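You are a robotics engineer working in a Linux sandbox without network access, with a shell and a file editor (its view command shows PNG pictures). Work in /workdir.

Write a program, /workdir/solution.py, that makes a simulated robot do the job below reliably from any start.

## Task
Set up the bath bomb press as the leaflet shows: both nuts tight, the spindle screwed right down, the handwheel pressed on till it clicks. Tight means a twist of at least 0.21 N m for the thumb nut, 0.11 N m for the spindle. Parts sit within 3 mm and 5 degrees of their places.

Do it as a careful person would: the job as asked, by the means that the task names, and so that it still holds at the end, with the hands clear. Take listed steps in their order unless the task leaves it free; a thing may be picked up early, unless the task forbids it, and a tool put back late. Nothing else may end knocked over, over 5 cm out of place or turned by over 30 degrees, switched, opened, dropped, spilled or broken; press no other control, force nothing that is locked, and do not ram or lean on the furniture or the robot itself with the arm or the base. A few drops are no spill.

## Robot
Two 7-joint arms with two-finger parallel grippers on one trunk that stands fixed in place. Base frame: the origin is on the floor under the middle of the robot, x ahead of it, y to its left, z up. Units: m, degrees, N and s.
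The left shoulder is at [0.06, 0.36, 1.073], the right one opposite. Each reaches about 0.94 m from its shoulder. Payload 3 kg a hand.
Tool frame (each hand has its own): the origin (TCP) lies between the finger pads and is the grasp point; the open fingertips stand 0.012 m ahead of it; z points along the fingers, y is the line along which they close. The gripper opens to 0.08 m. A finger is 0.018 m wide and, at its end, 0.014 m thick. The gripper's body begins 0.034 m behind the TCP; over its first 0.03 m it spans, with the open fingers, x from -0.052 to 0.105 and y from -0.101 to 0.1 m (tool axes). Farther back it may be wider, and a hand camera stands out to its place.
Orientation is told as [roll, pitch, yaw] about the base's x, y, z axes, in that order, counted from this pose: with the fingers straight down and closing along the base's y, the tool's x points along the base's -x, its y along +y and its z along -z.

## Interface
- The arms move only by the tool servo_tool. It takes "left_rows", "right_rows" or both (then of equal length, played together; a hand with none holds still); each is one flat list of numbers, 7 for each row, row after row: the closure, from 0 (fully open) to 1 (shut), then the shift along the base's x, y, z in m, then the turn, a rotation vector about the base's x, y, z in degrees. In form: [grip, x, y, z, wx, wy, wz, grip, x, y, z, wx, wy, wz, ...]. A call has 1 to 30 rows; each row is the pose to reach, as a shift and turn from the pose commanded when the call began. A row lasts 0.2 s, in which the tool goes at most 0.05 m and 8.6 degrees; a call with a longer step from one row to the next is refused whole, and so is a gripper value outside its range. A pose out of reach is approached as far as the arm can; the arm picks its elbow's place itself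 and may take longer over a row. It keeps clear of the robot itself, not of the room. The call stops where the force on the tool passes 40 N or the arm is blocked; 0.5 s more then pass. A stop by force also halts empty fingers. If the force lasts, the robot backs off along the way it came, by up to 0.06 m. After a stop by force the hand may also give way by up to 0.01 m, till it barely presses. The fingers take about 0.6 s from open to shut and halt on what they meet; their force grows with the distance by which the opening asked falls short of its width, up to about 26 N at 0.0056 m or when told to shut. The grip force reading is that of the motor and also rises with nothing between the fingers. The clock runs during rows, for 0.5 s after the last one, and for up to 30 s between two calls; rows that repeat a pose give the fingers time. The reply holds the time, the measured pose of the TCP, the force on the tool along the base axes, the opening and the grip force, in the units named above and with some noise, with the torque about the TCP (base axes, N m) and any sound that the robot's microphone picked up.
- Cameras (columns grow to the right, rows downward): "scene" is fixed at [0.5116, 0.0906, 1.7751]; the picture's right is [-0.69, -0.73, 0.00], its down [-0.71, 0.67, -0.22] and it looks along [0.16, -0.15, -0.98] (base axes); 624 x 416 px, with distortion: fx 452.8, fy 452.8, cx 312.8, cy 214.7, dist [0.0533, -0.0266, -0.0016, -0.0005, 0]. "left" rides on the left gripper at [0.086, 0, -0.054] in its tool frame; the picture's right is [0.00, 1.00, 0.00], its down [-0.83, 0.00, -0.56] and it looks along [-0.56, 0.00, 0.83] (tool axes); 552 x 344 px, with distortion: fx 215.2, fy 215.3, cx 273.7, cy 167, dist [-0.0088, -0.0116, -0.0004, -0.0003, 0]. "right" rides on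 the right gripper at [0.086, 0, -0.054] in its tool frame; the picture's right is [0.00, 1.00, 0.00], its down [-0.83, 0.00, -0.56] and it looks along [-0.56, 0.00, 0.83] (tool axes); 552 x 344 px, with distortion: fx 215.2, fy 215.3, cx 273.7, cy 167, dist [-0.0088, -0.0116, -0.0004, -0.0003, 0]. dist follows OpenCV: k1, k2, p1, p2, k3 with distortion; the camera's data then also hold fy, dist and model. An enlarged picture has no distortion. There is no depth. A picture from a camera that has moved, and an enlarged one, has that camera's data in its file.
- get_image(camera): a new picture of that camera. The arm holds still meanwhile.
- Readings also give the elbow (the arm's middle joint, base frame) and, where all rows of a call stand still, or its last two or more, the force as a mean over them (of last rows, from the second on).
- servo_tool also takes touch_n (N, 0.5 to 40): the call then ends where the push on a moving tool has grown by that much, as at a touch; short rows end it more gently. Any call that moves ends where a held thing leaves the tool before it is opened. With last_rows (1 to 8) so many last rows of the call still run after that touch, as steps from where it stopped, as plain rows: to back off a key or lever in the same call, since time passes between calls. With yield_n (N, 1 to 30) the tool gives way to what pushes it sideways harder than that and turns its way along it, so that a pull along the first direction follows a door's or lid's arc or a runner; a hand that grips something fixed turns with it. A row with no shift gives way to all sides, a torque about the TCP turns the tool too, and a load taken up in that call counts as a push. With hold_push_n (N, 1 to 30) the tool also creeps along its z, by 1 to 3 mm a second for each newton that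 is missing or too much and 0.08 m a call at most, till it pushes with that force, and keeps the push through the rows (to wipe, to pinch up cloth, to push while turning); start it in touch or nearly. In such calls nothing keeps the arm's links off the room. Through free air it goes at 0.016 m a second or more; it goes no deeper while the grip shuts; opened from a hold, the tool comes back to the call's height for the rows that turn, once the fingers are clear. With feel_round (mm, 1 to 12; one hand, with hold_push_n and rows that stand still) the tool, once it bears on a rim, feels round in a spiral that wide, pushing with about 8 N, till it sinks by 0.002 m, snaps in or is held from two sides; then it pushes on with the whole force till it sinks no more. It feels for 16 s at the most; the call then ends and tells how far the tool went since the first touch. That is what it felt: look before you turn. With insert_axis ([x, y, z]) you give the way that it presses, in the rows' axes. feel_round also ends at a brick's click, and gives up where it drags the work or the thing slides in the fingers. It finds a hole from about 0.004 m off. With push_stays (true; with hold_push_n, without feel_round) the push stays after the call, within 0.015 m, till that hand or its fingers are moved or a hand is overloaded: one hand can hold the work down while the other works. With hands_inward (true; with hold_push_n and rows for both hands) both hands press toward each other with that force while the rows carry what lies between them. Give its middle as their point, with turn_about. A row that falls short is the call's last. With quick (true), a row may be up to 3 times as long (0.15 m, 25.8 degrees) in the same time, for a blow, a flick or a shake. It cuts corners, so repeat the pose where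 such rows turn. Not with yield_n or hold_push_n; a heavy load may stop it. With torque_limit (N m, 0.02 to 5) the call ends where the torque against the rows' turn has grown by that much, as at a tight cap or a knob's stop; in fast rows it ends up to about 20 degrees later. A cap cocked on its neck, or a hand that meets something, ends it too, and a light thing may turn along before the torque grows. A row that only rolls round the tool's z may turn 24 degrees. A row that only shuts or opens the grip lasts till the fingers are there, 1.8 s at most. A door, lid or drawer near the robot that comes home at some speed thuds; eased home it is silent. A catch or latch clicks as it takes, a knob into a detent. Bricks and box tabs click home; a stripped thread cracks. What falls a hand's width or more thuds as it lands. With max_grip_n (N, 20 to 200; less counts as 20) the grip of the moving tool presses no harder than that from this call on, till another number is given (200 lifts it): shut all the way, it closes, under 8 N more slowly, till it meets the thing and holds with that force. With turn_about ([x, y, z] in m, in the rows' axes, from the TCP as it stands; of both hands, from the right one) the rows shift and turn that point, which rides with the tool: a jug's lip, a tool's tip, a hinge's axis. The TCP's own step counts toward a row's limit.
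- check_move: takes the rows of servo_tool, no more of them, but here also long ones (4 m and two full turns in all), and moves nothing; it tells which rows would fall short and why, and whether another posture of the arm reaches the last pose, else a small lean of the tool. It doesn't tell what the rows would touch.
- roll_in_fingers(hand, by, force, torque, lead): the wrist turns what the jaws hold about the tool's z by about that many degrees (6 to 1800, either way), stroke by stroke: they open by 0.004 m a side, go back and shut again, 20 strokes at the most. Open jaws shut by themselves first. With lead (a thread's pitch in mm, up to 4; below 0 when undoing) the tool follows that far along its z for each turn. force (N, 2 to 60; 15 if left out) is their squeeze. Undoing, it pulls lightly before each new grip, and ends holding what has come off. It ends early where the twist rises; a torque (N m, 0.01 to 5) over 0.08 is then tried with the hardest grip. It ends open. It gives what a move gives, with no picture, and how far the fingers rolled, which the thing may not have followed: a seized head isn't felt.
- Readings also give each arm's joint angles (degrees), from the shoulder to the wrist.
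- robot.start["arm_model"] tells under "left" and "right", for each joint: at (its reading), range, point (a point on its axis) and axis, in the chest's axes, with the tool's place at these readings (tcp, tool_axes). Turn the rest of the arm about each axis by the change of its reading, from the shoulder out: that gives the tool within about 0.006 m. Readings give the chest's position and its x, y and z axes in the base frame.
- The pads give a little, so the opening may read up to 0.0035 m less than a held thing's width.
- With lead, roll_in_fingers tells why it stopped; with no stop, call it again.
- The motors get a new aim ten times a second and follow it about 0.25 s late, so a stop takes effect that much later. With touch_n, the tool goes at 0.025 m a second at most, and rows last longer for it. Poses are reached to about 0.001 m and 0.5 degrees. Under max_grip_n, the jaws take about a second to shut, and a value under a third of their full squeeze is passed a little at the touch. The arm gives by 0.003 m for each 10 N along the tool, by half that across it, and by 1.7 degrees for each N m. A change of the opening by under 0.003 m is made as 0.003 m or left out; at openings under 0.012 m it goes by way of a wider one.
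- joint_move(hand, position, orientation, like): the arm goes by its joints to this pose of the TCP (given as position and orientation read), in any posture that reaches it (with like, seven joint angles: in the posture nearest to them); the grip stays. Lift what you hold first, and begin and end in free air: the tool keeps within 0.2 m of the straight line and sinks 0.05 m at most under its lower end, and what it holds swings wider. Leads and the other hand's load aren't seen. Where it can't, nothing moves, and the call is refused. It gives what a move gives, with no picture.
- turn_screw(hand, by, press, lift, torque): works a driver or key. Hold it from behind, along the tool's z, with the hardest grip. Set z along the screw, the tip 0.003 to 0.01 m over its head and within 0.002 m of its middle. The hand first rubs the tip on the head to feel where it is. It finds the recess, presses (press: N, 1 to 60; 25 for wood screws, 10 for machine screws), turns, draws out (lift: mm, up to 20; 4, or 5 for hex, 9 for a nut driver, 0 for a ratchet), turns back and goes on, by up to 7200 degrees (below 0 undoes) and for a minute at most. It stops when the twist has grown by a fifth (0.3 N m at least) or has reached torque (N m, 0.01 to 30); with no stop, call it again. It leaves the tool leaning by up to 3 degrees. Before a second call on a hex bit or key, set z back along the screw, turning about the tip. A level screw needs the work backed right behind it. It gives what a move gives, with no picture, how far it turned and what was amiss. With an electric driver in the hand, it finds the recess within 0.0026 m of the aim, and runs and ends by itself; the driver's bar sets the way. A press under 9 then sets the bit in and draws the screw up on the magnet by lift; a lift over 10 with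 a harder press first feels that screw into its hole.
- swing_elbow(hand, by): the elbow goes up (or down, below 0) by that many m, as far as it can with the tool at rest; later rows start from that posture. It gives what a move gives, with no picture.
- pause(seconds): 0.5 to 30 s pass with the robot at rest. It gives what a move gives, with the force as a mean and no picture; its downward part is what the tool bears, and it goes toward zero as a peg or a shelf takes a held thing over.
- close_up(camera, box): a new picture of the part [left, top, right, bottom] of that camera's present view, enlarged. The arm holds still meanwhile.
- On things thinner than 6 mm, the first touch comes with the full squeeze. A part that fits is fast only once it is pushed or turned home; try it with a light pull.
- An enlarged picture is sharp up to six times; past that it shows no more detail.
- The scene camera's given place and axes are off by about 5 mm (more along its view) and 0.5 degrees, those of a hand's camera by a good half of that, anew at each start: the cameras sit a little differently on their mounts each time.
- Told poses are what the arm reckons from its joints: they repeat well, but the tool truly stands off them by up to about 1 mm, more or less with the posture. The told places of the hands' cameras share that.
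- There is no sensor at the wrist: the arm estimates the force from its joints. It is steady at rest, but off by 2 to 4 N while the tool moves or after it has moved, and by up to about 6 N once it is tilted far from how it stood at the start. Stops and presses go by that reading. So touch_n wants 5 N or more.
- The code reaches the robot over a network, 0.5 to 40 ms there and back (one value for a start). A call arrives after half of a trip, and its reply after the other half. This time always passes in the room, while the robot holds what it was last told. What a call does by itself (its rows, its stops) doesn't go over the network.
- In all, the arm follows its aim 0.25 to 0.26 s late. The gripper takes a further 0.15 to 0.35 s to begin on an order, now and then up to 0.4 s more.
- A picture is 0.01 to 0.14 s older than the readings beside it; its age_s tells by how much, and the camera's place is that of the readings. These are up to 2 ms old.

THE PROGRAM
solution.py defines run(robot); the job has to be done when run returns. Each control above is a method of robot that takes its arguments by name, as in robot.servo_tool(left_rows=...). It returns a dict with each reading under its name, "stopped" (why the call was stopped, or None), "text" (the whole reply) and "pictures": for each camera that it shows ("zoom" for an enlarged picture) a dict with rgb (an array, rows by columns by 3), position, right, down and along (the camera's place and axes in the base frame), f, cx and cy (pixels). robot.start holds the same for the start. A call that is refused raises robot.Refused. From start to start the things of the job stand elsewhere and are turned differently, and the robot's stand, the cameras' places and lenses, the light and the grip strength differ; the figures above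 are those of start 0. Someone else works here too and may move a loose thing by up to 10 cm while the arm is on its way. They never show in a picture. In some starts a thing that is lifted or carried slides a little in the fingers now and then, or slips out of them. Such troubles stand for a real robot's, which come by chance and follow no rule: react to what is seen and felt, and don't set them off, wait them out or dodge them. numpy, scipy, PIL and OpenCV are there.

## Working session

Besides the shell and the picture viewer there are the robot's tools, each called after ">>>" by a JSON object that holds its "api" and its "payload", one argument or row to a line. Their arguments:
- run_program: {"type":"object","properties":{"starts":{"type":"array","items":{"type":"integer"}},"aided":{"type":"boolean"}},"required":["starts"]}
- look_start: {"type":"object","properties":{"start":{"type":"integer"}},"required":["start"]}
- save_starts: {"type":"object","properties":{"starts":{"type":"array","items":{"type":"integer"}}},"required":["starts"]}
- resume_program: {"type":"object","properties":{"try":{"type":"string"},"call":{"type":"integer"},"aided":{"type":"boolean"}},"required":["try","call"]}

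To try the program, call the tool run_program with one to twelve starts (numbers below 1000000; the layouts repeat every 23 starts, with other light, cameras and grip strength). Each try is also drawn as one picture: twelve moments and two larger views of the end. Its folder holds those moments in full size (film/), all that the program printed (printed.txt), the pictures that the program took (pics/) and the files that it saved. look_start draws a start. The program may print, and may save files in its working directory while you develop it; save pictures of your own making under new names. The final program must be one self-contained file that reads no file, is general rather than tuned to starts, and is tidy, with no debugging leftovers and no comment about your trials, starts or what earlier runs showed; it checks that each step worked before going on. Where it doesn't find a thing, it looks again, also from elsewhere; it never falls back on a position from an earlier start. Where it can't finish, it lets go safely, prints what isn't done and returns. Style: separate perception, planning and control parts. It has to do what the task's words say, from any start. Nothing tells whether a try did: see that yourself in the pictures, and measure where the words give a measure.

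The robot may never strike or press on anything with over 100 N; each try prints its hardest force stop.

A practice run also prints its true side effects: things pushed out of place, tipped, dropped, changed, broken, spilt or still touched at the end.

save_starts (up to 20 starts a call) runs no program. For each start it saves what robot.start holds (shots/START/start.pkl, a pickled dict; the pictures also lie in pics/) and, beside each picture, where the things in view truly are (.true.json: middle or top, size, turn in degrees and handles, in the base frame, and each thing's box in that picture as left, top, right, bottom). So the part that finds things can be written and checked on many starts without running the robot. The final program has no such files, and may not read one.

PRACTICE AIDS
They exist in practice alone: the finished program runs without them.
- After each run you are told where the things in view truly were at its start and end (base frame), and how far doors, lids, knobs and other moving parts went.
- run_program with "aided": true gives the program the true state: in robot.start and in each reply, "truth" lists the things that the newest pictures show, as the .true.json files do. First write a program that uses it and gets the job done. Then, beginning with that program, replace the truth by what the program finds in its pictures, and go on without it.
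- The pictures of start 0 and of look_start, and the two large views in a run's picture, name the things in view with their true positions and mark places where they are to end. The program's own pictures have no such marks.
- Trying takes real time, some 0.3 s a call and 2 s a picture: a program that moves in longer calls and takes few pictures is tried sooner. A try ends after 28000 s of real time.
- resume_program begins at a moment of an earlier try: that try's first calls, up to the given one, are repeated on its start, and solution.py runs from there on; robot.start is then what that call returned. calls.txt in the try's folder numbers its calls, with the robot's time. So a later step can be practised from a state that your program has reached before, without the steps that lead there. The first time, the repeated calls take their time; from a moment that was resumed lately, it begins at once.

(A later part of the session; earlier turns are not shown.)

```bash
cd /workdir && cat src/p3_perception.py
```

```text
# ======================================================================================
# Perception
# ======================================================================================

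# Bounds on log(red / green), log(blue / green) and log(green), against the table's grey.
COLOURS = {
    'teal': ((-2, -0.09), (-0.25, 0.25), (-2, 2)),
    'pink': ((0.29, 2), (-0.10, 0.25), (-2, 2)),
    'purple': ((0.05, 0.5), (0.15, 2), (-2, 2)),
    'brass': ((-0.2, 1), (-4, -0.56), (-2, 2)),
    'wood': ((0, 0.45), (-0.55, -0.14), (-1, 2)),
    'black': ((-0.25, 0.2), (-0.16, 0.2), (-4, -0.36)),
}
CLIPPED = 0.98

# The share of its edges that a thing has to show: to count as found, or to be worth a closer look.
SURE, STEEL_HINT, COLOURED_HINT = 0.5, 0.36, 0.22

# How far a pose may be from its guess: shifts (m) and turns (degrees) along three axes.
FLAT = np.array([0.05, 0.05, 0.2 * MM, 0.03, 0.03, 30])
LOOSE = np.array([0.02, 0.02, 0.01, 20, 20, 20])
HELD = np.array([4 * MM, 0.3 * MM, 4 * MM, 0.7, 8, 1])
GUIDE = np.array([1.5 * MM, 1.5 * MM, 0.2 * MM, 0.05, 0.05, 0.5])
ON_THREAD = np.array([0.5 * MM, 0.5 * MM, 2 * MM, 0.05, 0.05, 0.5])
FIXED = np.array([0.01 * MM, 0.01 * MM, 0.01 * MM, 0.01, 0.01, 0.01])
MOUNT = np.array([2.5 * MM, 2.5 * MM, 4 * MM, 0.3, 0.3, 0.3])
ARM_PLAY = np.array([0.6 * MM, 0.6 * MM, 0.6 * MM, 0.1, 0.1, 0.1])
RADIANS = np.array([1, 1, 1] + [np.pi / 180] * 3)

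Match = namedtuple('Match', 'edges colour count')
Sighting = namedtuple('Sighting', 'points gradients offsets strengths scales')


def moved(pose, twist, point):
    return shift(twist[:3]) @ turn_in_place(pose, twist[3:], point)


def sample(image, pixels):
    """The image's values at these pixels; zero outside it."""
    height, width = image.shape[:2]
    column, row = np.moveaxis(np.rint(np.clip(pixels, -1, 9999)).astype(int), -1, 0)
    inside = (column >= 0) & (row >= 0) & (column < width) & (row < height)
    values = image.reshape(height * width, -1)[np.where(inside, row * width + column, 0)]
    return values * inside[..., None], inside


class Camera:
    """What is learnt about a hand camera: the error of its mount, and its colour cast."""

    def __init__(self):
        self.mount = np.zeros(6)
        self.grey = np.zeros(3)

    def balance(self, views):
        spots = grid(np.arange(0.6, 0.95, 0.01), np.arange(-0.6, 0.6, 0.01), [TABLE])
        seen = [sample(view.logs[:240], view.project(spots)[0]) for view in views]
        logs = np.vstack([values[inside] for values, inside in seen])
        warmth = logs[:, 0] - logs[:, 2]
        low, high = np.percentile(warmth, [15, 50])
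        self.grey = np.median(logs[(warmth >= low) & (warmth <= high)], 0)


class View:
    """An undistorted picture from a hand camera."""

    def __init__(self, picture, camera, tool, opening):
        self.camera, self.tool = camera, tool
        self.hands = fingers(tool, opening)
        left, _, right = np.linalg.svd(np.transpose([picture[key] for key in ('right', 'down', 'along')]))
        self.told = shift(picture['position'])
        self.told[:3, :3] = left @ right
        self.focal, self.middle = picture['f'], np.array([picture['cx'], picture['cy']])
        self.rgb = picture['rgb']
        self.image = cv2.GaussianBlur(np.sqrt(self.rgb.astype(np.float32) / 255), (0, 0), 0.8)
        self.glare = self.image[..., 1] > CLIPPED
        self.heeded = np.ones(self.rgb.shape[:2], np.uint8)
        self.maps = {}

    @property
    def logs(self):
        return np.log(255 * self.image ** 2 + 8)

    @property
    def pose(self):
        return self.told @ shift(self.camera.mount[:3]) @ turn(self.camera.mount[3:])

    def project(self, points):
        local = to_local(self.pose, points)
        depth = np.maximum(local[..., 2:], 1e-3)
        return self.focal * local[..., :2] / depth + self.middle, depth[..., 0]

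    def scale(self, point):
        """Pixels to a metre at this point."""
        return self.focal / max(0.05, self.project(point)[1])

    def shows(self, point):
        return bool(sample(self.image, self.project(point)[0])[1])

    def detached(self):
        """A copy with a camera of its own, which can be corrected for this view alone."""
        view = copy.copy(self)
        view.told, view.camera = self.pose, copy.copy(self.camera)
        view.camera.mount = np.zeros(6)
        return view

    def without(self, things, colour=None, outlined=()):
        """A copy whose maps leave out these things and this colour; of plates and the outlined, the outline only."""
        view = copy.copy(self)
        view.heeded, view.maps = self.heeded.copy(), {}
        if colour:
            patches = cv2.blur(self.colour_map(colour), (9, 9)) > 0.6
            view.heeded[cv2.dilate(patches.astype(np.uint8), np.ones((15, 15))) > 0] = 0
        for thing in (*things, *self.hands):
            for solid in thing.shape.solids:
                pixels, depth = self.project(to_world(thing.pose, solid.skin(min(0.03, thing.shape.radius / 5))[0]))
                if (depth > 0.02).sum() < 3:
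                    continue
                hull = cv2.convexHull(np.rint(pixels[depth > 0.02]).astype(np.int32))
                cv2.polylines(view.heeded, [hull], True, 0, 5)
                if solid not in PLATES and thing not in outlined:
                    cv2.fillConvexPoly(view.heeded, hull, 0)
        return view

    def edge_map(self, blur):
        """Edges as vectors of twice their normal's angle, spread over some pixels."""
        level = max(0, round(2 * np.log2(blur)))
        if 'edges' not in self.maps:
            dx, dy = (cv2.Sobel(self.image, cv2.CV_32F, *order) / 4 for order in ((1, 0), (0, 1)))
            doubled = np.dstack([dot(dx, dx) - dot(dy, dy), 2 * dot(dx, dy)])
            power = length(doubled)
            angle = np.arctan2(doubled[..., 1], doubled[..., 0]) / 2
            rows, columns = np.indices(power.shape, np.float32)
            beside = [cv2.remap(power, columns + s * np.cos(angle), rows + s * np.sin(angle), cv2.INTER_LINEAR)
                      for s in (-1, 1)]
            ridge = (power >= np.maximum(*beside)) * self.heeded
            self.maps['edges'] = doubled * (ridge / (power + 0.05 ** 2))[..., None]
        if level not in self.maps:
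            sigma = 2 ** (level / 2)
            field = cv2.GaussianBlur(self.maps['edges'], (0, 0), sigma) * np.float32(2.5 * sigma)
            self.maps[level] = field / np.maximum(length(field), 1)[..., None]
        return self.maps[level]

    def colour_map(self, colour):
        """How much each pixel has this colour. Steel has none, and shows by its edges."""
        if colour is None:
            return length(self.edge_map(1))
        if colour not in self.maps:
            red, green, blue = np.moveaxis(self.logs - self.camera.grey, -1, 0)
            unseen_red = 0.25 * ((self.image[..., 0] > CLIPPED) & ~self.glare)
            margins = [np.minimum(value + extra - low, high - value) for value, extra, (low, high)
                       in zip((red - green, blue - green, green), (unseen_red, 0, 0), COLOURS[colour])]
            self.maps[colour] = np.clip(0.5 + np.min(margins, 0) / 0.08, 0, 1).astype(np.float32) * self.heeded
        return self.maps[colour]

    def nearest_edges(self, pixels, normals, reach):
        """How far along each normal the likeliest edge lies, and how strong it is."""
        half = int(np.clip(3 * reach.max(), 4, 60))
        steps = np.arange(-half - 2, half + 3)
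        along = normals[:, ::-1] * (1, -1)
        profile = 0
        for aside in (-2, 0, 2):
            spots = ((pixels + aside * along)[:, None] + normals[:, None] * steps[:, None]).astype(np.float32)
            profile += cv2.remap(self.image, spots, None, cv2.INTER_LINEAR, borderMode=cv2.BORDER_REPLICATE) / 3
        slope = length(profile[:, 2:] - profile[:, :-2])
        before, here, after = slope[:, :-2], slope[:, 1:-1], slope[:, 2:]
        steps = steps[2:-2]
        score = ((here >= before) & (here >= after)) * here ** 2 / (here ** 2 + 0.04 ** 2)
        score = score * np.exp(-0.5 * (steps / reach[:, None]) ** 2)
        best = np.arange(len(pixels)), score.argmax(1)
        between = 0.5 * (before - after)[best] / np.minimum((before - 2 * here + after)[best], -1e-6)
        return steps[best[1]] + np.clip(between, -0.5, 0.5), score[best]

    def unhidden(self, points, things):
        eye = origin(self.pose)
        seen = sample(self.image[4:-4, 4:-4, :1], self.project(points)[0] - 4)[1]
        for thing in (*things, *self.hands):
            if seen.any():
                seen[seen] = ~thing.hides(points[seen], eye)
        return seen

    def sight(self, thing, others, reach):
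        """Pairs the thing's visible edge points with edges in the picture."""
        pose = self.pose
        points, tangents, facing = thing.shape.outline(to_local(thing.pose, origin(pose))[None])
        points, tangents = to_world(thing.pose, points[facing]), tangents[facing[0]] @ thing.pose[:3, :3].T
        seen = self.unhidden(points, [thing, *others])
        if not seen.any():
            return None
        points, tangents = points[seen], tangents[seen]
        pixels, depth = self.project(points)
        across = np.cross(points - origin(pose), tangents) @ pose[:3, :3]
        across /= length(across[:, :2])[:, None] + 1e-12
        scales = self.focal / depth
        offsets, strengths = self.nearest_edges(pixels, across[:, :2], np.maximum(reach * scales, 1.2))
        return Sighting(points, scales[:, None] * across @ pose[:3, :3].T, offsets, strengths, scales)


def refine(things, views, others, spread, reaches=(4, 2.5, 1.5, 1, 0.7), axes=np.eye(4), cameras=(), play=MOUNT):
    """Moves the things till their edges lie on those in the views.

    spread holds each near its guess, along the given axes. reaches (mm) is how far to
    look for edges in each round. The listed cameras are corrected as well, within their play.
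    """
    guesses = [(thing.pose, thing.centre) for thing in things]
    state = np.concatenate([np.zeros(6 * len(things)), *(camera.mount for camera in cameras)])
    prior = np.diag(np.concatenate([np.tile(spread, len(things)), np.tile(play, len(cameras))]) ** -2.0)
    basis = axes[:3, :3]
    for reach in reaches:
        slopes, offsets, weights, noises = [], [], [], []
        for view in views:
            for k, thing in enumerate(things):
                seen = view.sight(thing, [other for other in (*things, *others) if other is not thing], reach * MM)
                if seen is None:
                    continue
                slope = np.zeros((len(seen.points), len(state) // 6, 2, 3))
                lever = np.cross(seen.points - thing.centre, seen.gradients)
                slope[:, k] = np.stack([seen.gradients, lever], 1) @ basis
                if view.camera in cameras:
                    lever = np.cross(seen.points - origin(view.pose), seen.gradients)
                    slot = len(things) + cameras.index(view.camera)
                    slope[:, slot] = -np.stack([seen.gradients, lever], 1) @ view.pose[:3, :3]
                slopes.append(slope.reshape(len(slope), -1) * np.tile(RADIANS, len(state) // 6))
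                offsets.append(seen.offsets)
                weights.append(seen.strengths)
                noises.append(np.hypot(0.6, 0.2 * reach * MM * seen.scales))
        if not slopes:
            return
        slope, offset, weight, noise = map(np.concatenate, (slopes, offsets, weights, noises))
        step, trust = np.zeros(len(state)), np.ones(len(offset))
        for _ in range(5):
            weighted = slope.T * (0.15 * weight * trust / noise ** 2)
            step = np.linalg.solve(weighted @ slope + prior, weighted @ offset - prior @ state)
            trust = 1 / (1 + ((offset - slope @ step) / noise) ** 2)
        state = state + step
        twists = state.reshape(-1, 6)
        for thing, (pose, centre), twist in zip(things, guesses, twists):
            thing.pose = moved(pose, (twist.reshape(2, 3) @ basis.T).ravel(), centre)
        for camera, twist in zip(cameras, twists[len(things):]):
            camera.mount = twist


def match(thing, views, others, reach=0.8):
    """The share of the thing's visible edges, and of its colour, that the views bear out."""
    others = [other for other in others if other is not thing]
    strengths, coloured, heeded, visible = [np.zeros(0)], 0, 0, 0
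    for view in views:
        seen = view.sight(thing, others, reach * MM)
        if seen is None:
            continue
        strengths.append(seen.strengths)
        if thing.shape.colour:
            points, normals = thing.shape.body
            points = to_world(thing.pose, points - MM * normals)
            facing = dot(unit(origin(view.pose) - points), normals @ thing.pose[:3, :3].T) > 0.3
            pixels = view.project(points[facing & view.unhidden(points, others)])[0]
            layers = view.colour_map(thing.shape.colour), view.glare, view.heeded
            colour, glare, heed = (sample(layer, pixels)[0] for layer in layers)
            coloured += np.maximum(colour, 0.5 * glare * heed).sum()
            heeded += heed.sum()
            visible += len(pixels)
    strengths = np.concatenate(strengths)
    colour = coloured / max(heeded, 0.35 * visible) if visible else 1.0
    return Match(strengths.sum() / (len(strengths) + 3), colour, len(strengths))


def agreement(shape, poses, views, blur):
    """A quick score for many poses of a shape, which ignores what hides what."""
    body, normals = (values[::max(1, len(values) // 30)] for values in shape.body)
    scores = []
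    for batch in np.array_split(poses, len(poses) // 2000 + 1):
        edges = colour = edge_count = colour_count = 0
        for view in views:
            to_camera = relative(view.pose, batch)
            eyes = -np.einsum('nji,nj->ni', to_camera[:, :3, :3], origin(to_camera))
            points, tangents, facing = shape.outline(eyes, rough=True)
            to_camera = to_camera.astype(np.float32)
            points = to_world(to_camera, points.astype(np.float32))
            tangents = tangents.astype(np.float32) @ np.swapaxes(to_camera[:, :3, :3], 1, 2)
            flat = points[..., :2] / np.maximum(points[..., 2:], 1e-3)
            du, dv = np.moveaxis(tangents[..., :2] - flat * tangents[..., 2:], -1, 0)
            field = view.edge_map(blur * view.scale(np.median(origin(poses), 0)))
            field = sample(field, view.focal * flat + view.middle)[0]
            response = (field[..., 0] * (dv * dv - du * du) - 2 * field[..., 1] * du * dv) / (du * du + dv * dv + 1e-9)
            edges, edge_count = edges + dot(response, facing), edge_count + facing.sum(1)
            if shape.colour:
                facing = eyes @ normals.T > dot(normals, body)
                points = to_world(to_camera, body - 2 * MM * normals)
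                pixels = view.focal * points[..., :2] / np.maximum(points[..., 2:], 1e-3) + view.middle
                colour = colour + dot(sample(view.colour_map(shape.colour), pixels)[0][..., 0], facing)
                colour_count = colour_count + facing.sum(1)
        scores.append(edges / (edge_count + 5) + 0.5 * colour / (colour_count + 1))
    return np.concatenate(scores)


def grounded(shape, turns):
    """These attitudes, as poses that rest on a level surface with the centre over its origin."""
    lowest = to_world(turns, shape.skin)[..., 2].min(1)
    return shift(-(turns[:, :3, :3] @ shape.centre) * (1, 1, 0) - lowest[:, None] * Z) @ turns


def attitudes(shape, tilts, step):
    """The ways a shape may rest at these tilts."""
    fine = np.degrees(2 * step / shape.radius)
    rests = []
    for tilt in tilts:
        ways = spaced(0, 360, fine / max(1e-3, np.sin(np.radians(tilt))))
        spins = spaced(0, shape.period, fine)
        rests += [about(Z, way) @ about(Y, tilt) @ about(Z, spin) for way in ways for spin in spins]
    rests = grounded(shape, np.array(rests))
    if shape is LEAFLET:
        return rests[axis_of(rests, 1)[:, 0] > 0.8]
    return np.concatenate([rests, shift(RAIL_HEIGHT * Z) @ rests]) if shape is CROSSBAR else rests


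def floor_under(points, things):
    """The height of the table, board or stand under these points."""
    floor = np.full(points.shape[:-1], TABLE)
    for thing in things:
        plate = thing.shape.solids[0]
        if plate in PLATES:
            over = plate.distance(to_local(thing.pose, points) * (1, 1, 0) + 5 * MM * Z) < 0
            floor[over] = TABLE + plate.levels[-1]
    return floor


def perches(things, area, step):
    """Points on the upper faces of these things, within an area."""
    points = [to_world(thing.pose, skin[normals[:, 2] > 0.9]) for thing in things
              for skin, normals in (solid.skin(step) for solid in thing.shape.solids if solid not in PLATES)]
    points = np.vstack([np.zeros((0, 3)), *points])
    return points[((points[:, :2] > area[::2]) & (points[:, :2] < area[1::2])).all(1)]


def likely_spots(shape, views, area, known, step, press):
    """Free places on the table, the boards or the press where the views show something of the shape's kind."""
    spots = grid(np.arange(area[0], area[1], step), np.arange(area[2], area[3], step), [TABLE])
    if shape.tilts is None:
        if shape.colour is None:
            return spots
        middles = spots + 0.01 * Z
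    else:
        spots[:, 2] = floor_under(spots, known)
        spots = np.vstack([spots, perches(press, area, step)])
        middles = spots + (0.014 if shape is SPINDLE else 1.4 * shape.centre[2]) * Z
    total = count = 0
    for view in views:
        blur = min(shape.radius / 4, 0.01) * view.scale(middles.mean(0))
        cue = cv2.GaussianBlur(view.colour_map(shape.colour), (0, 0), blur)
        values, inside = sample(cue, view.project(middles)[0])
        total, count = total + values[:, 0], count + inside
    cue = total / np.maximum(count, min(2, len(views)))
    for thing in known:
        if shape.tilts is None:
            cue[thing.distance(spots + 5 * MM * Z) < 0.04] = 0
        elif thing.shape not in (BOARD, STAND):
            cue[thing.distance(spots + 0.012 * Z) < 3 * MM] = 0
    best = np.argsort(-cue)[:2500 if press else 1500]
    least = 0.5 if shape is SPINDLE and not press else 0.25
    return spots[best[cue[best] > least * cue.max()]] if cue.max() > 0.1 else spots[:0]


def overlap(shape, poses, things):
    """By how much a shape at each of these poses sinks deeper into the things than the models are rough."""
    points = to_world(poses, shape.skin[::1 + len(shape.skin) // 100])
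    return np.max([np.zeros(len(poses)), *(-2 * MM - thing.distance(points).min(1) for thing in things)], 0)


def distinct(shape, poses, scores, count):
    """The best poses that differ from each other."""
    centres, chosen = to_world(poses, shape.centre[None])[:, 0], []
    scores = scores.copy()
    while len(chosen) < count and scores.max() > -9:
        best = scores.argmax()
        chosen.append(poses[best])
        alike = angle_between(axis_of(poses), axis_of(poses[best])) < 35
        if shape.period >= 180:
            alike &= np.abs(axis_of(poses, 0) @ axis_of(poses[best], 0)) > 0.9
        scores[alike & (length(centres - centres[best]) < 0.3 * shape.radius)] = -9
    return np.array(chosen)


def climb(shape, poses, views, step):
    """Improves each pose by trying small changes of it, ever finer."""
    random = np.random.default_rng(0)
    free = np.array([1, 1, 0.8, 0.25, 0.25, 1] if shape.tilts else [1, 1, 0, 0, 0, 1])
    for size in step * np.array([1, 0.8, 0.6, 0.45, 0.3]):
        sizes = np.repeat([size, np.degrees(size / shape.radius)], 3)
        twists = random.normal(size=(len(poses), 50, 6)) * free * 0.7 * sizes
        twists[:, 0] = 0
        centres = to_world(poses, shape.centre[None])
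        trials = shift(twists[..., :3] + centres) @ turn(twists[..., 3:]) @ shift(-centres) @ poses[:, None]
        scores = agreement(shape, trials.reshape(-1, 4, 4), views, 0.7 * size).reshape(len(poses), -1)
        poses = trials[np.arange(len(poses)), scores.argmax(1)]
    return poses, scores.max(1)


def merit(thing, found, views):
    """Favours the pose that explains the most. Ridges fit many poses, so there the area covered counts."""
    value = (found.edges * min(1, 0.5 + found.colour) - 0.4) * np.sqrt(found.count)
    if thing.shape is SPINDLE:
        for view in views:
            scale = view.scale(thing.centre) * MM
            covered = view.heeded - view.without([thing]).heeded
            value += (covered * (view.colour_map(None) - 0.2)).sum() / scale ** 2 / 60
    return value


def convincing(found, least=SURE):
    return found.edges > least and found.colour > 0.3 and found.count >= 20


def doubtful(found):
    return found.edges < 0.42 and found.count >= 20


def absent(found):
    return found.edges < 0.25 and found.count >= 20


def unrest(thing, known):
    """How far a part floats over, or sinks into, whatever it could rest on."""
    points = to_world(thing.pose, thing.shape.skin)
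    return abs(min([points[:, 2].min() - TABLE, *(other.distance(points).min() for other in known)]))


def best_fit(shape, poses, views, known, step, spread, axes=np.eye(4), resting=False, least=SURE):
    """The best fitting thing that grows out of these poses; None if none convinces."""
    reaches = np.array([0.6, 0.4, 0.3, 0.2, 0.15, 0.12]) * step / MM

    def grown(pose):
        thing = Thing(shape, pose)
        refine([thing], views, known, spread, reaches, axes)
        found = match(thing, views, known, step / MM / 6)
        doubt = 0.5 * max(0, unrest(thing, known) / MM - 3) if resting else 0
        return merit(thing, found, views) - doubt, thing, found

    _, thing, found = best = max(map(grown, poses), key=lambda fit: fit[0])
    if resting and shape in (NUT, WHEEL):
        disc = shape.solids[0]
        flipped = thing.pose @ shift((disc.low + disc.high) * Z) @ about(X, 180)
        _, thing, found = max(best, grown(flipped), key=lambda fit: fit[0])
    if spread is not HELD:
        views = [view.detached() for view in views]
        refine([thing], views, known, spread, reaches[1:], cameras=[view.camera for view in views], play=ARM_PLAY)
        found = match(thing, views, known, step / MM / 6)
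    return thing if convincing(found, least) else None


def likely_poses(shape, tilts, spots, views, step, press):
    """The few poses, at these spots and about these tilts, that best agree with the views."""
    seeds = (shift(spots)[:, None] @ attitudes(shape, tilts, step)).reshape(-1, 4, 4)
    scores = agreement(shape, seeds, views, 0.8 * step)
    if press:
        best = np.argsort(-scores)[:3000]
        seeds, scores = seeds[best], scores[best] - 20 * overlap(shape, seeds[best], press)
    seeds, scores = climb(shape, distinct(shape, seeds, scores, 14), views, step)
    return list(distinct(shape, seeds, scores - 20 * overlap(shape, seeds, press), 5))


def find(shape, views, known, area=WORK_AREA, guess=None, press=(), hints=False):
    """Searches an area of the table for a thing of this shape; None if there is none.

    Where the press's parts are given, the search covers them too, as after a fall.
    With hints, a weak match is returned as well.
    """
    if not views:
        return None
    step = float(np.clip(shape.radius / 12, 5 * MM, 15 * MM))
    outlined = [thing for thing in press if thing.shape is not shape]
    views = [view.without(known, 'teal' if shape.colour is None and shape.tilts and not press else None, outlined)
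             for view in views]
    spots = likely_spots(shape, views, area, known, step, press)
    poses = [] if guess is None else [guess]
    # The spindle's ridges also fit wrong leans, which must not crowd out the usual one.
    for tilts in (shape.tilts[:1], shape.tilts[1:]) if shape is SPINDLE else [shape.tilts or (0,)]:
        poses += likely_poses(shape, tilts, spots, views, step, press) if len(spots) else []
    spread = LOOSE if shape.tilts else FLAT
    least = (COLOURED_HINT if shape.colour else STEEL_HINT) if hints else SURE
    found = poses and best_fit(shape, poses, views, known, step, spread, resting=bool(shape.tilts), least=least)
    return found if found and overlap(shape, found.pose[None], press)[0] < 2 * MM else None


def refit(thing, views, known, spread, scatter=3 * MM, turns=(0,)):
    """Measures a thing that is close to where it was; tells whether it was there."""
    others = [other for other in known if other is not thing]
    offsets = scatter * np.array([(0, 0, 0), X, -X, Y, -Y])
    poses = [shift(offset) @ thing.pose @ about(Z, angle) for angle in turns for offset in offsets]
    found = best_fit(thing.shape, poses, views, others, max(5 * MM, scatter), spread)
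    if found:
        thing.pose = found.pose
    return bool(found)


def steadied(view, landmarks, others):
    """A copy of a view whose camera is placed by the landmarks in it."""
    view = view.detached()
    refine(landmarks, [view], others, FIXED, (3, 2, 1.5, 1, 0.7), cameras=[view.camera])
    return view


def gauge(held, views, known):
    """The held part's pose in the frame of the first view's tool, after any slide; None if it isn't seen."""
    views, tool, shape = [view.without([]) for view in views], views[0].tool, held.shape
    x, z, pitch, skew = grid(*[np.arange(-12, 13, 3) * MM] * 2, np.arange(-30, 31, 7.5),
                             np.arange(-24, 25, 12) if shape is SPINDLE else [0]).T
    slides = tool @ shift(np.outer(x, X) + np.outer(z, Z)) @ about(Z, skew) @ about(Y, pitch) @ held.pose
    poses = [tool @ held.pose, *distinct(shape, slides, agreement(shape, slides, views, 2 * MM), 3)]
    found = best_fit(shape, poses, views, known, 5 * MM, HELD, tool)
    return found and relative(tool, found.pose)


def find_fixtures(boards, views):
    """The holder and the rails that one of the boards carries."""
    frames = np.array([board.pose @ about(Z, half) for board in boards for half in (0, 180)])
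    frame = frames[agreement(HOLDER, frames @ HOLDER_ON_BOARD, views, 3 * MM).argmax()]
    holder = Thing(HOLDER, frame @ HOLDER_ON_BOARD)
    return [holder, Thing(RAILS, frame)] if refit(holder, views, [], FLAT) else []


def find_table_edge(views, limit):
    """The table's near edge, with the x axis of its pose pointing across the table."""
    x, yaw = grid(np.arange(limit - 0.25, limit, 0.005), np.arange(-15, 15.1, 0.5)).T
    poses = shift(np.outer(x, X) + TABLE * Z) @ about(Z, yaw)
    return Thing(TABLE_EDGE, poses[agreement(TABLE_EDGE, poses, views, 4 * MM).argmax()])


def find_wall(views, edge):
    """The wall that the table's right end stands against; of likely lines, the nearest."""
    poses = edge.pose @ shift(np.outer(np.arange(NEAREST_WALL, -0.9, -0.004), Y))
    scores = agreement(WALL, poses, views, 4 * MM)
    return Thing(WALL, poses[np.argmax(scores >= 0.7 * scores.max())])


def around(point, half):
    return point[0] - half, point[0] + half, point[1] - half, point[1] + half


class Scene:
    """Everything found so far, apart from what a hand holds."""

    def __init__(self):
        self.things, self.fitted = [], []
        self.stand = self.edge = None

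    def add(self, thing):
        if thing:
            self.things.append(thing)
        return thing

    def forget(self, thing):
        self.things, self.fitted = self.others(thing), [part for part in self.fitted if part is not thing]

    @property
    def press(self):
        return [self.stand, *self.fitted]

    def others(self, thing):
        return [other for other in self.things if other is not thing]

    def table_around(self, point, half):
        """An area round a point that ends at the table's edge."""
        near, *rest = around(point, half)
        return max(near, origin(self.edge.pose)[0]) if self.edge else near, *rest

    def loose(self, shape):
        return [thing for thing in self.things if thing.shape is shape and thing not in self.fitted]

    def riders(self, plate):
        """The things that rest on a board or on the stand."""
        return [thing for thing in self.others(plate)
                if thing.shape.solids[0] not in PLATES and floor_under(thing.centre[None], [plate])[0] > TABLE]

    def carry(self, things, change):
        for thing in things:
            thing.pose = change @ thing.pose
```

```bash
cd /workdir && cat dev/harness.py; cat dev/off.py
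```

```text
# ---- development harness ----
import time, pickle, traceback, builtins
np.set_printoptions(precision=4, suppress=True, linewidth=250)
_log = open('log.txt', 'w'); _T = {'t': 0, 'truth': [], 'r0': time.time(), 'calls': 0, 'job': None, 'n': 0}
def log(*a):
    builtins.print('%5.0f/%4.0f #%d' % (_T['t'], time.time() - _T['r0'], _T['calls']), *a, file=_log); _log.flush()
def print(*a):
    log('PRINT', *a); builtins.print(*a)
class Spy:
    def __init__(s, r): s.r = r; s.start = r.start; s.Refused = r.Refused
    def __getattr__(s, n):
        def call(**k):
            _T['calls'] += 1
            try: r = getattr(s.r, n)(**k)
            except s.Refused as e: log('  REFUSED', n, e); raise
            _T['t'] = r.get('time', _T['t'])
            if r.get('pictures') and 'truth' in r: _T['truth'] = r['truth']
            if 'right_elbow' in r and r['right_elbow'][1] < _T.get('ey', -0.385): _T['ey'] = r['right_elbow'][1] - .002; log('  ELBOW', r['right_elbow'], r['right_position'], r['right_joint angles'])
            if n == 'joint_move' and abs(r[k['hand'] + '_joint angles'][2]) > 15: log('  JM', k['like'], r[k['hand'] + '_joint angles'])
            extra = [l for l in r['text'].split('\n') if l and not l.startswith(('hardest', 'left', 'right', 'chest', 'time', 'stops so far', 'taken'))] if n != 'close_up' else []
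            if extra and not (len(extra) == 1 and 'touch' in extra[0] and 'touch_n' in k and VERBOSE < 2): log('     .', n, {a: b for a, b in k.items() if 'rows' not in a}, ' | '.join(extra).replace('the commanded pose', 'cp').replace('the force on the tool', 'force')[:200])
            return r
        return call
_NAMES = {'thumb nut': 'nut'}
def true_of(th):
    c = [t for t in _T['truth'] if t['name'].split()[-1] == _NAMES.get(th.shape.name, th.shape.name)]
    return min(c, key=lambda t: length(np.array(t['centre']) - th.centre)) if c else None
def tell(th):
    if th is None: return 'None'
    t = true_of(th); s = '%s %s t%.0f' % (th.shape.name, th.centre, angle_between(axis_of(th.pose), Z))
    return s + (' ERR %s t%.0f' % (((th.centre - t['centre']) * 1000).round(1), t['tilt']) if t else '')
def wrap(owner, name, after):
    f = getattr(owner, name) if owner else globals()[name]
    def g(*a, **k):
        r = f(*a, **k); after(r, *a, **k); return r
    setattr(owner, name, g) if owner else globals().__setitem__(name, g)
_bf = [None]
_merit = merit
def merit(thing, found, views):
    v = _merit(thing, found, views); _bf.append((v, found)); return v
def lastfit():
    f = max(_bf[1:], key=lambda x: x[0])[1] if len(_bf) > 1 else None; del _bf[1:]
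    return 'e%.2f c%.2f n%d' % f if f else ''
def overlay(tag, things, views, others):
    ims = []
    for v in views[:3]:
        im = v.rgb.copy()
        for t in things:
            s = t and v.sight(t, [o for o in (*others, *things) if o is not t and o], 0.8 * MM)
            if s:
                for u, w in zip(v.project(s.points)[0], s.strengths): cv2.circle(im, tuple((np.clip(u, -999, 999) * 16).round().astype(int).tolist()), 14, (0, 255, 0) if w > .5 else (255, 0, 0), -1, cv2.LINE_AA, 4)
        ims.append(cv2.resize(im, (552, 344)))
    _T['n'] += 1
    if ims: cv2.imwrite('o%03d_%s.jpg' % (_T['n'], tag.replace(' ', '')), np.hstack(ims)[..., ::-1])
    return 'o%d' % _T['n']
wrap(None, 'find', lambda r, shape, views, known, *a, **k: log('   find', shape.name if r is None else '', tell(r), lastfit(), overlay('find' + shape.name, [r], views, known)))
wrap(None, 'refit', lambda r, th, views, known, *a: log('   refit', r, tell(th), lastfit(), overlay('refit' + th.shape.name, [th], views, known)))
_cases = []
def _meta(v): return dict(told=v.told, focal=v.focal, middle=v.middle, tool=v.tool, opening=2 * length(origin(v.hands[0].pose) - origin(v.tool)), mount=v.camera.mount.copy(), grey=v.camera.grey.copy())
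def record(name):
    f = globals()[name]
    def g(first, views, known, *a, **k):
        c = dict(kind=name, shape=getattr(first, 'shape', first).name, pose=getattr(first, 'pose', None), views=[_meta(v) for v in (views if isinstance(views, list) else [views])], known=[(t.shape.name, t.pose) for t in known if t is not first], args=[x for x in a if not isinstance(x, list)], truth=_T['truth'], call=_T['calls'])
        r = f(first, views, known, *a, **k); c['o'] = _T['n']; _cases.append(c); pickle.dump(_cases, open('cases.pkl', 'wb')); return r
    globals()[name] = g
def _g(r, held, views, known):
    th = None if r is None else Thing(held.shape, views[0].tool @ r)
    log('   gauge', tell(th), lastfit(), r is not None and 'slid %s %s' % (((to_world(r, held.shape.centre) - held.centre) * 1000).round(1), swing(axis_of(held.pose), axis_of(r)).round(1)), overlay('gauge' + held.shape.name, [th], views, known))
wrap(None, 'gauge', _g)
for _n in ('find', 'refit', 'gauge'): record(_n)
_refine = refine
def refine(things, views, others, spread, *a, **k):
    import sys
    if not things: return
    before = things[0].centre; _refine(things, views, others, spread, *a, **k); who = sys._getframe(1).f_code.co_name
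    if who not in ('best_fit', 'grown'): log('   refine in', who, tell(things[0]), 'by', ((things[0].centre - before) * 1000).round(1), 'e%.2f c%.2f n%d' % match(things[0], views[-1:], others), overlay(who, things, views[::-1], others), [(c.mount * [1e3, 1e3, 1e3, 1, 1, 1]).round(2) for c in k.get('cameras', ())] or '')
wrap(None, 'plan_move', lambda m, part, *a: log('  plan', part.shape.name, m and '%s cost %.1f lean %.0f w%.0f/%.0f final %s' % (m.hand, m.cost, angle_between(axis_of(m.pick), -Z), m.width * 1e3, m.opening * 1e3, m.final)))
wrap(None, 'side_view', lambda r, *a: r is None and log('   NO side view'))
wrap(None, 'find_wall', lambda r, *a: log('   wall', origin(r.pose)))
wrap(None, 'stand_slide', lambda r, *a: log('  stand_slide', r))
wrap(None, 'find_table_edge', lambda r, *a: log('   edge', origin(r.pose), heading(axis_of(r.pose, 0))))
def _st(a): return 'p %s lean %.1f open %.4f' % (origin(a.tool), angle_between(axis_of(a.tool), -Z), a.opening) + (' bottom %.1f' % ((origin(a.part.pose)[2] - TABLE) * 1000) if a.held else '')
wrap(Arm, 'creep', lambda r, a, g, **k: (r or a.held) and log('    creep touched', r, _st(a), 'short', ((origin(g) - origin(a.tool)) * 1000).round(1)))
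wrap(Job, 'find_stand', lambda r, j: log('  find_stand fitted', len(j.scene.fitted)))
wrap(Arm, 'take', lambda r, a, *b: log('    take', _st(a)))
wrap(Arm, 'push_down', lambda r, a, *b, **k: log('    push', _st(a)))
wrap(Arm, 'screw', lambda r, a, *b: log('    screw', r, _st(a), a.joints))
wrap(Job, 'sits', lambda r, j, part, step, *a: log('  sits', r, np.array(misfit(part, j.goal(step, step.seat))) * [1e3, 1e3, 1]))
def _save(j, tag):
    st = dict(things=[(t.shape.name, t.pose, t in j.scene.fitted) for t in j.scene.things], edge=j.scene.edge.pose, home=j.board_home, calls=_T['calls'],
              cams={h: (a.camera.mount, a.camera.grey, a.closure) for h, a in j.arms.items()}, start={k: v for k, v in j.robot.start.items() if k != 'truth'})
    pickle.dump(st, open('state_%s.pkl' % tag, 'wb')); log('DONE', tag)
wrap(Job, 'carry_out', lambda r, j, step: _save(j, str(STEPS.index(step) + 1)))
wrap(Job, 'survey', lambda r, j: _save(j, 's'))
wrap(Job, 'bring_stand_near', lambda r, j: _save(j, '0'))
def run(robot):
    spy = Spy(robot)
    try:
        if RESUME:
            st = pickle.load(open(RESUME, 'rb')); spy.start = st['start']; j = Job(spy); _T['calls'] = st['calls'] - 1
            r = spy.pause(seconds=0.5); shapes = {s.name: s for s in list(globals().values()) if isinstance(s, Shape)}
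            for h, a in j.arms.items(): a.read(r); a.camera.mount, a.camera.grey, a.closure = st['cams'][h]
            for n, p, f in st['things']:
                t = j.scene.add(Thing(shapes[n], p))
                if f: j.scene.fitted.append(t)
            j.scene.stand = j.scene.loose(STAND)[0]; j.scene.edge = Thing(TABLE_EDGE, st['edge']); j.board_home = st.get('home') if st.get('slide') is None else np.array([0.8022, -0.3939, 0.745])
            for a in j.arms.values(): a.wall = origin(j.scene.loose(WALL)[0].pose)[1]
            j.survey = lambda: None
            if not RESUME.endswith('_s.pkl'): j.bring_stand_near = lambda: None
        else: j = Job(spy)
        globals().update(j=j, robot=robot); exec(EXTRA, globals())
        j.run()
    except BaseException:
        log(traceback.format_exc())
import sys,pickle,time,os
os.environ['OMP_NUM_THREADS']='1';os.environ['OPENBLAS_NUM_THREADS']='1'
import glob
for f in sorted(glob.glob('/workdir/src/p[1-4]_*.py')): exec(compile(open(f).read(),f,'exec'))
cv2.setNumThreads(1)
from PIL import Image
np.set_printoptions(precision=4,suppress=True,linewidth=200)
def load(path):
    D=pickle.load(open(path,'rb'));T=None
    if isinstance(D,tuple): D,T=D
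    cams={'left':Camera(),'right':Camera()};V=[]
    for d in D:
        tool=shift(d['p']);tool[:3,:3]=d['R'];v=View(d['pic'],cams[d['hand']],tool,d.get('open',0.08));v.tag=d['tag'];v.hand=d['hand'];V.append(v)
    return V,cams,T
def draw(view,things,scale=1):
    im=cv2.resize(view.rgb,None,fx=scale,fy=scale,interpolation=cv2.INTER_CUBIC)
    for t in things:
        s=view.sight(t,[o for o in things if o is not t],0.8*MM)
        if s is None: continue
        for u,w in zip((view.project(s.points)[0]+.5)*scale-.5,s.strengths): cv2.circle(im,tuple((u*16).round().astype(int)),12,(0,255,0) if w>.5 else (255,0,0),-1,cv2.LINE_AA,4)
    return im
def sheet(ims,cols,out='/tmp/m.png'):
    ims=list(ims)
    while len(ims)%cols: ims.append(ims[0]*0)
    Image.fromarray(np.vstack([np.hstack(ims[k:k+cols]) for k in range(0,len(ims),cols)])).save(out)
NAMES={'stand':'stand','cup':'cup','sleeve':'sleeve','plunger':'plunger','crossbar':'crossbar','thumb nut':'nut','spindle':'spindle','handwheel':'handwheel','board':'board','leaflet':'leaflet'}
def err(thing,T):
    c=[t for t in T if t['name'].split()[-1]==NAMES[thing.shape.name]]
    t=min(c,key=lambda t:length(np.array(t['centre'])-thing.centre));d=(thing.centre-t['centre'])*1000
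    if thing.shape in(BOARD,LEAFLET): return 'd%.0f y%.1f'%(length(d[:2]),(heading(axis_of(thing.pose,0))-t['yaw']+45)%90-45)
    return 'd%.1f t%.0f'%(length(d),angle_between(axis_of(thing.pose),Z)-t['tilt'])
SHAPES={s.name:s for s in list(globals().values()) if isinstance(s,Shape)}
def restore(k):
    V,cams,T=load('/workdir/runs/010_start%d/data.pkl'%k);K,C=pickle.load(open('/tmp/k%d.pkl'%k,'rb'))
    for h in C: cams[h].mount,cams[h].grey=C[h]
    return V,cams,T,[Thing(SHAPES[n],p) for n,p in K]
def state(path):
    st=pickle.load(open(path,'rb')); sc=Scene()
    for n,p,f in st['things']:
        t=sc.add(Thing(SHAPES[n],p))
        if f: sc.fitted.append(t)
    sc.stand=sc.loose(STAND)[0]; sc.edge=Thing(TABLE_EDGE,st['edge']); return sc
def goal(sc,along,h):
    p=to_world(sc.stand.pose,along*MM*X); return shift([p[0],p[1],TABLE+h*MM])@about(Z,heading(axis_of(sc.stand.pose,0)))
import json
def cases(run):
    d='/workdir/runs/'+run; C=pickle.load(open(d+'/cases.pkl','rb'))
    J=[(f,json.load(open(f))) for f in sorted(glob.glob(d+'/pics/*zoom.json'))]
    pos=np.array([j['position'] for f,j in J]); foc=np.array([j['f'] for f,j in J]); cx=np.array([[j['cx'],j['cy']] for f,j in J])
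    def view(m):
        k=(length(pos-origin(m['told']))*1e4+abs(foc-m['focal'])+length(cx-m['middle'])).argmin(); f,j=J[k]
        cam=Camera(); cam.mount,cam.grey=m['mount'],m['grey']
        v=View(dict(j,rgb=np.array(Image.open(f[:-4]+'png').convert('RGB'))),cam,m['tool'],m['opening']); v.told=m['told']; return v
    for c in C: c['V']=lambda c=c:[view(m) for m in c['views']]; c['K']=[Thing(SHAPES[n],p) for n,p in c['known']]; c['S']=SHAPES[c['shape']]
    return C
```

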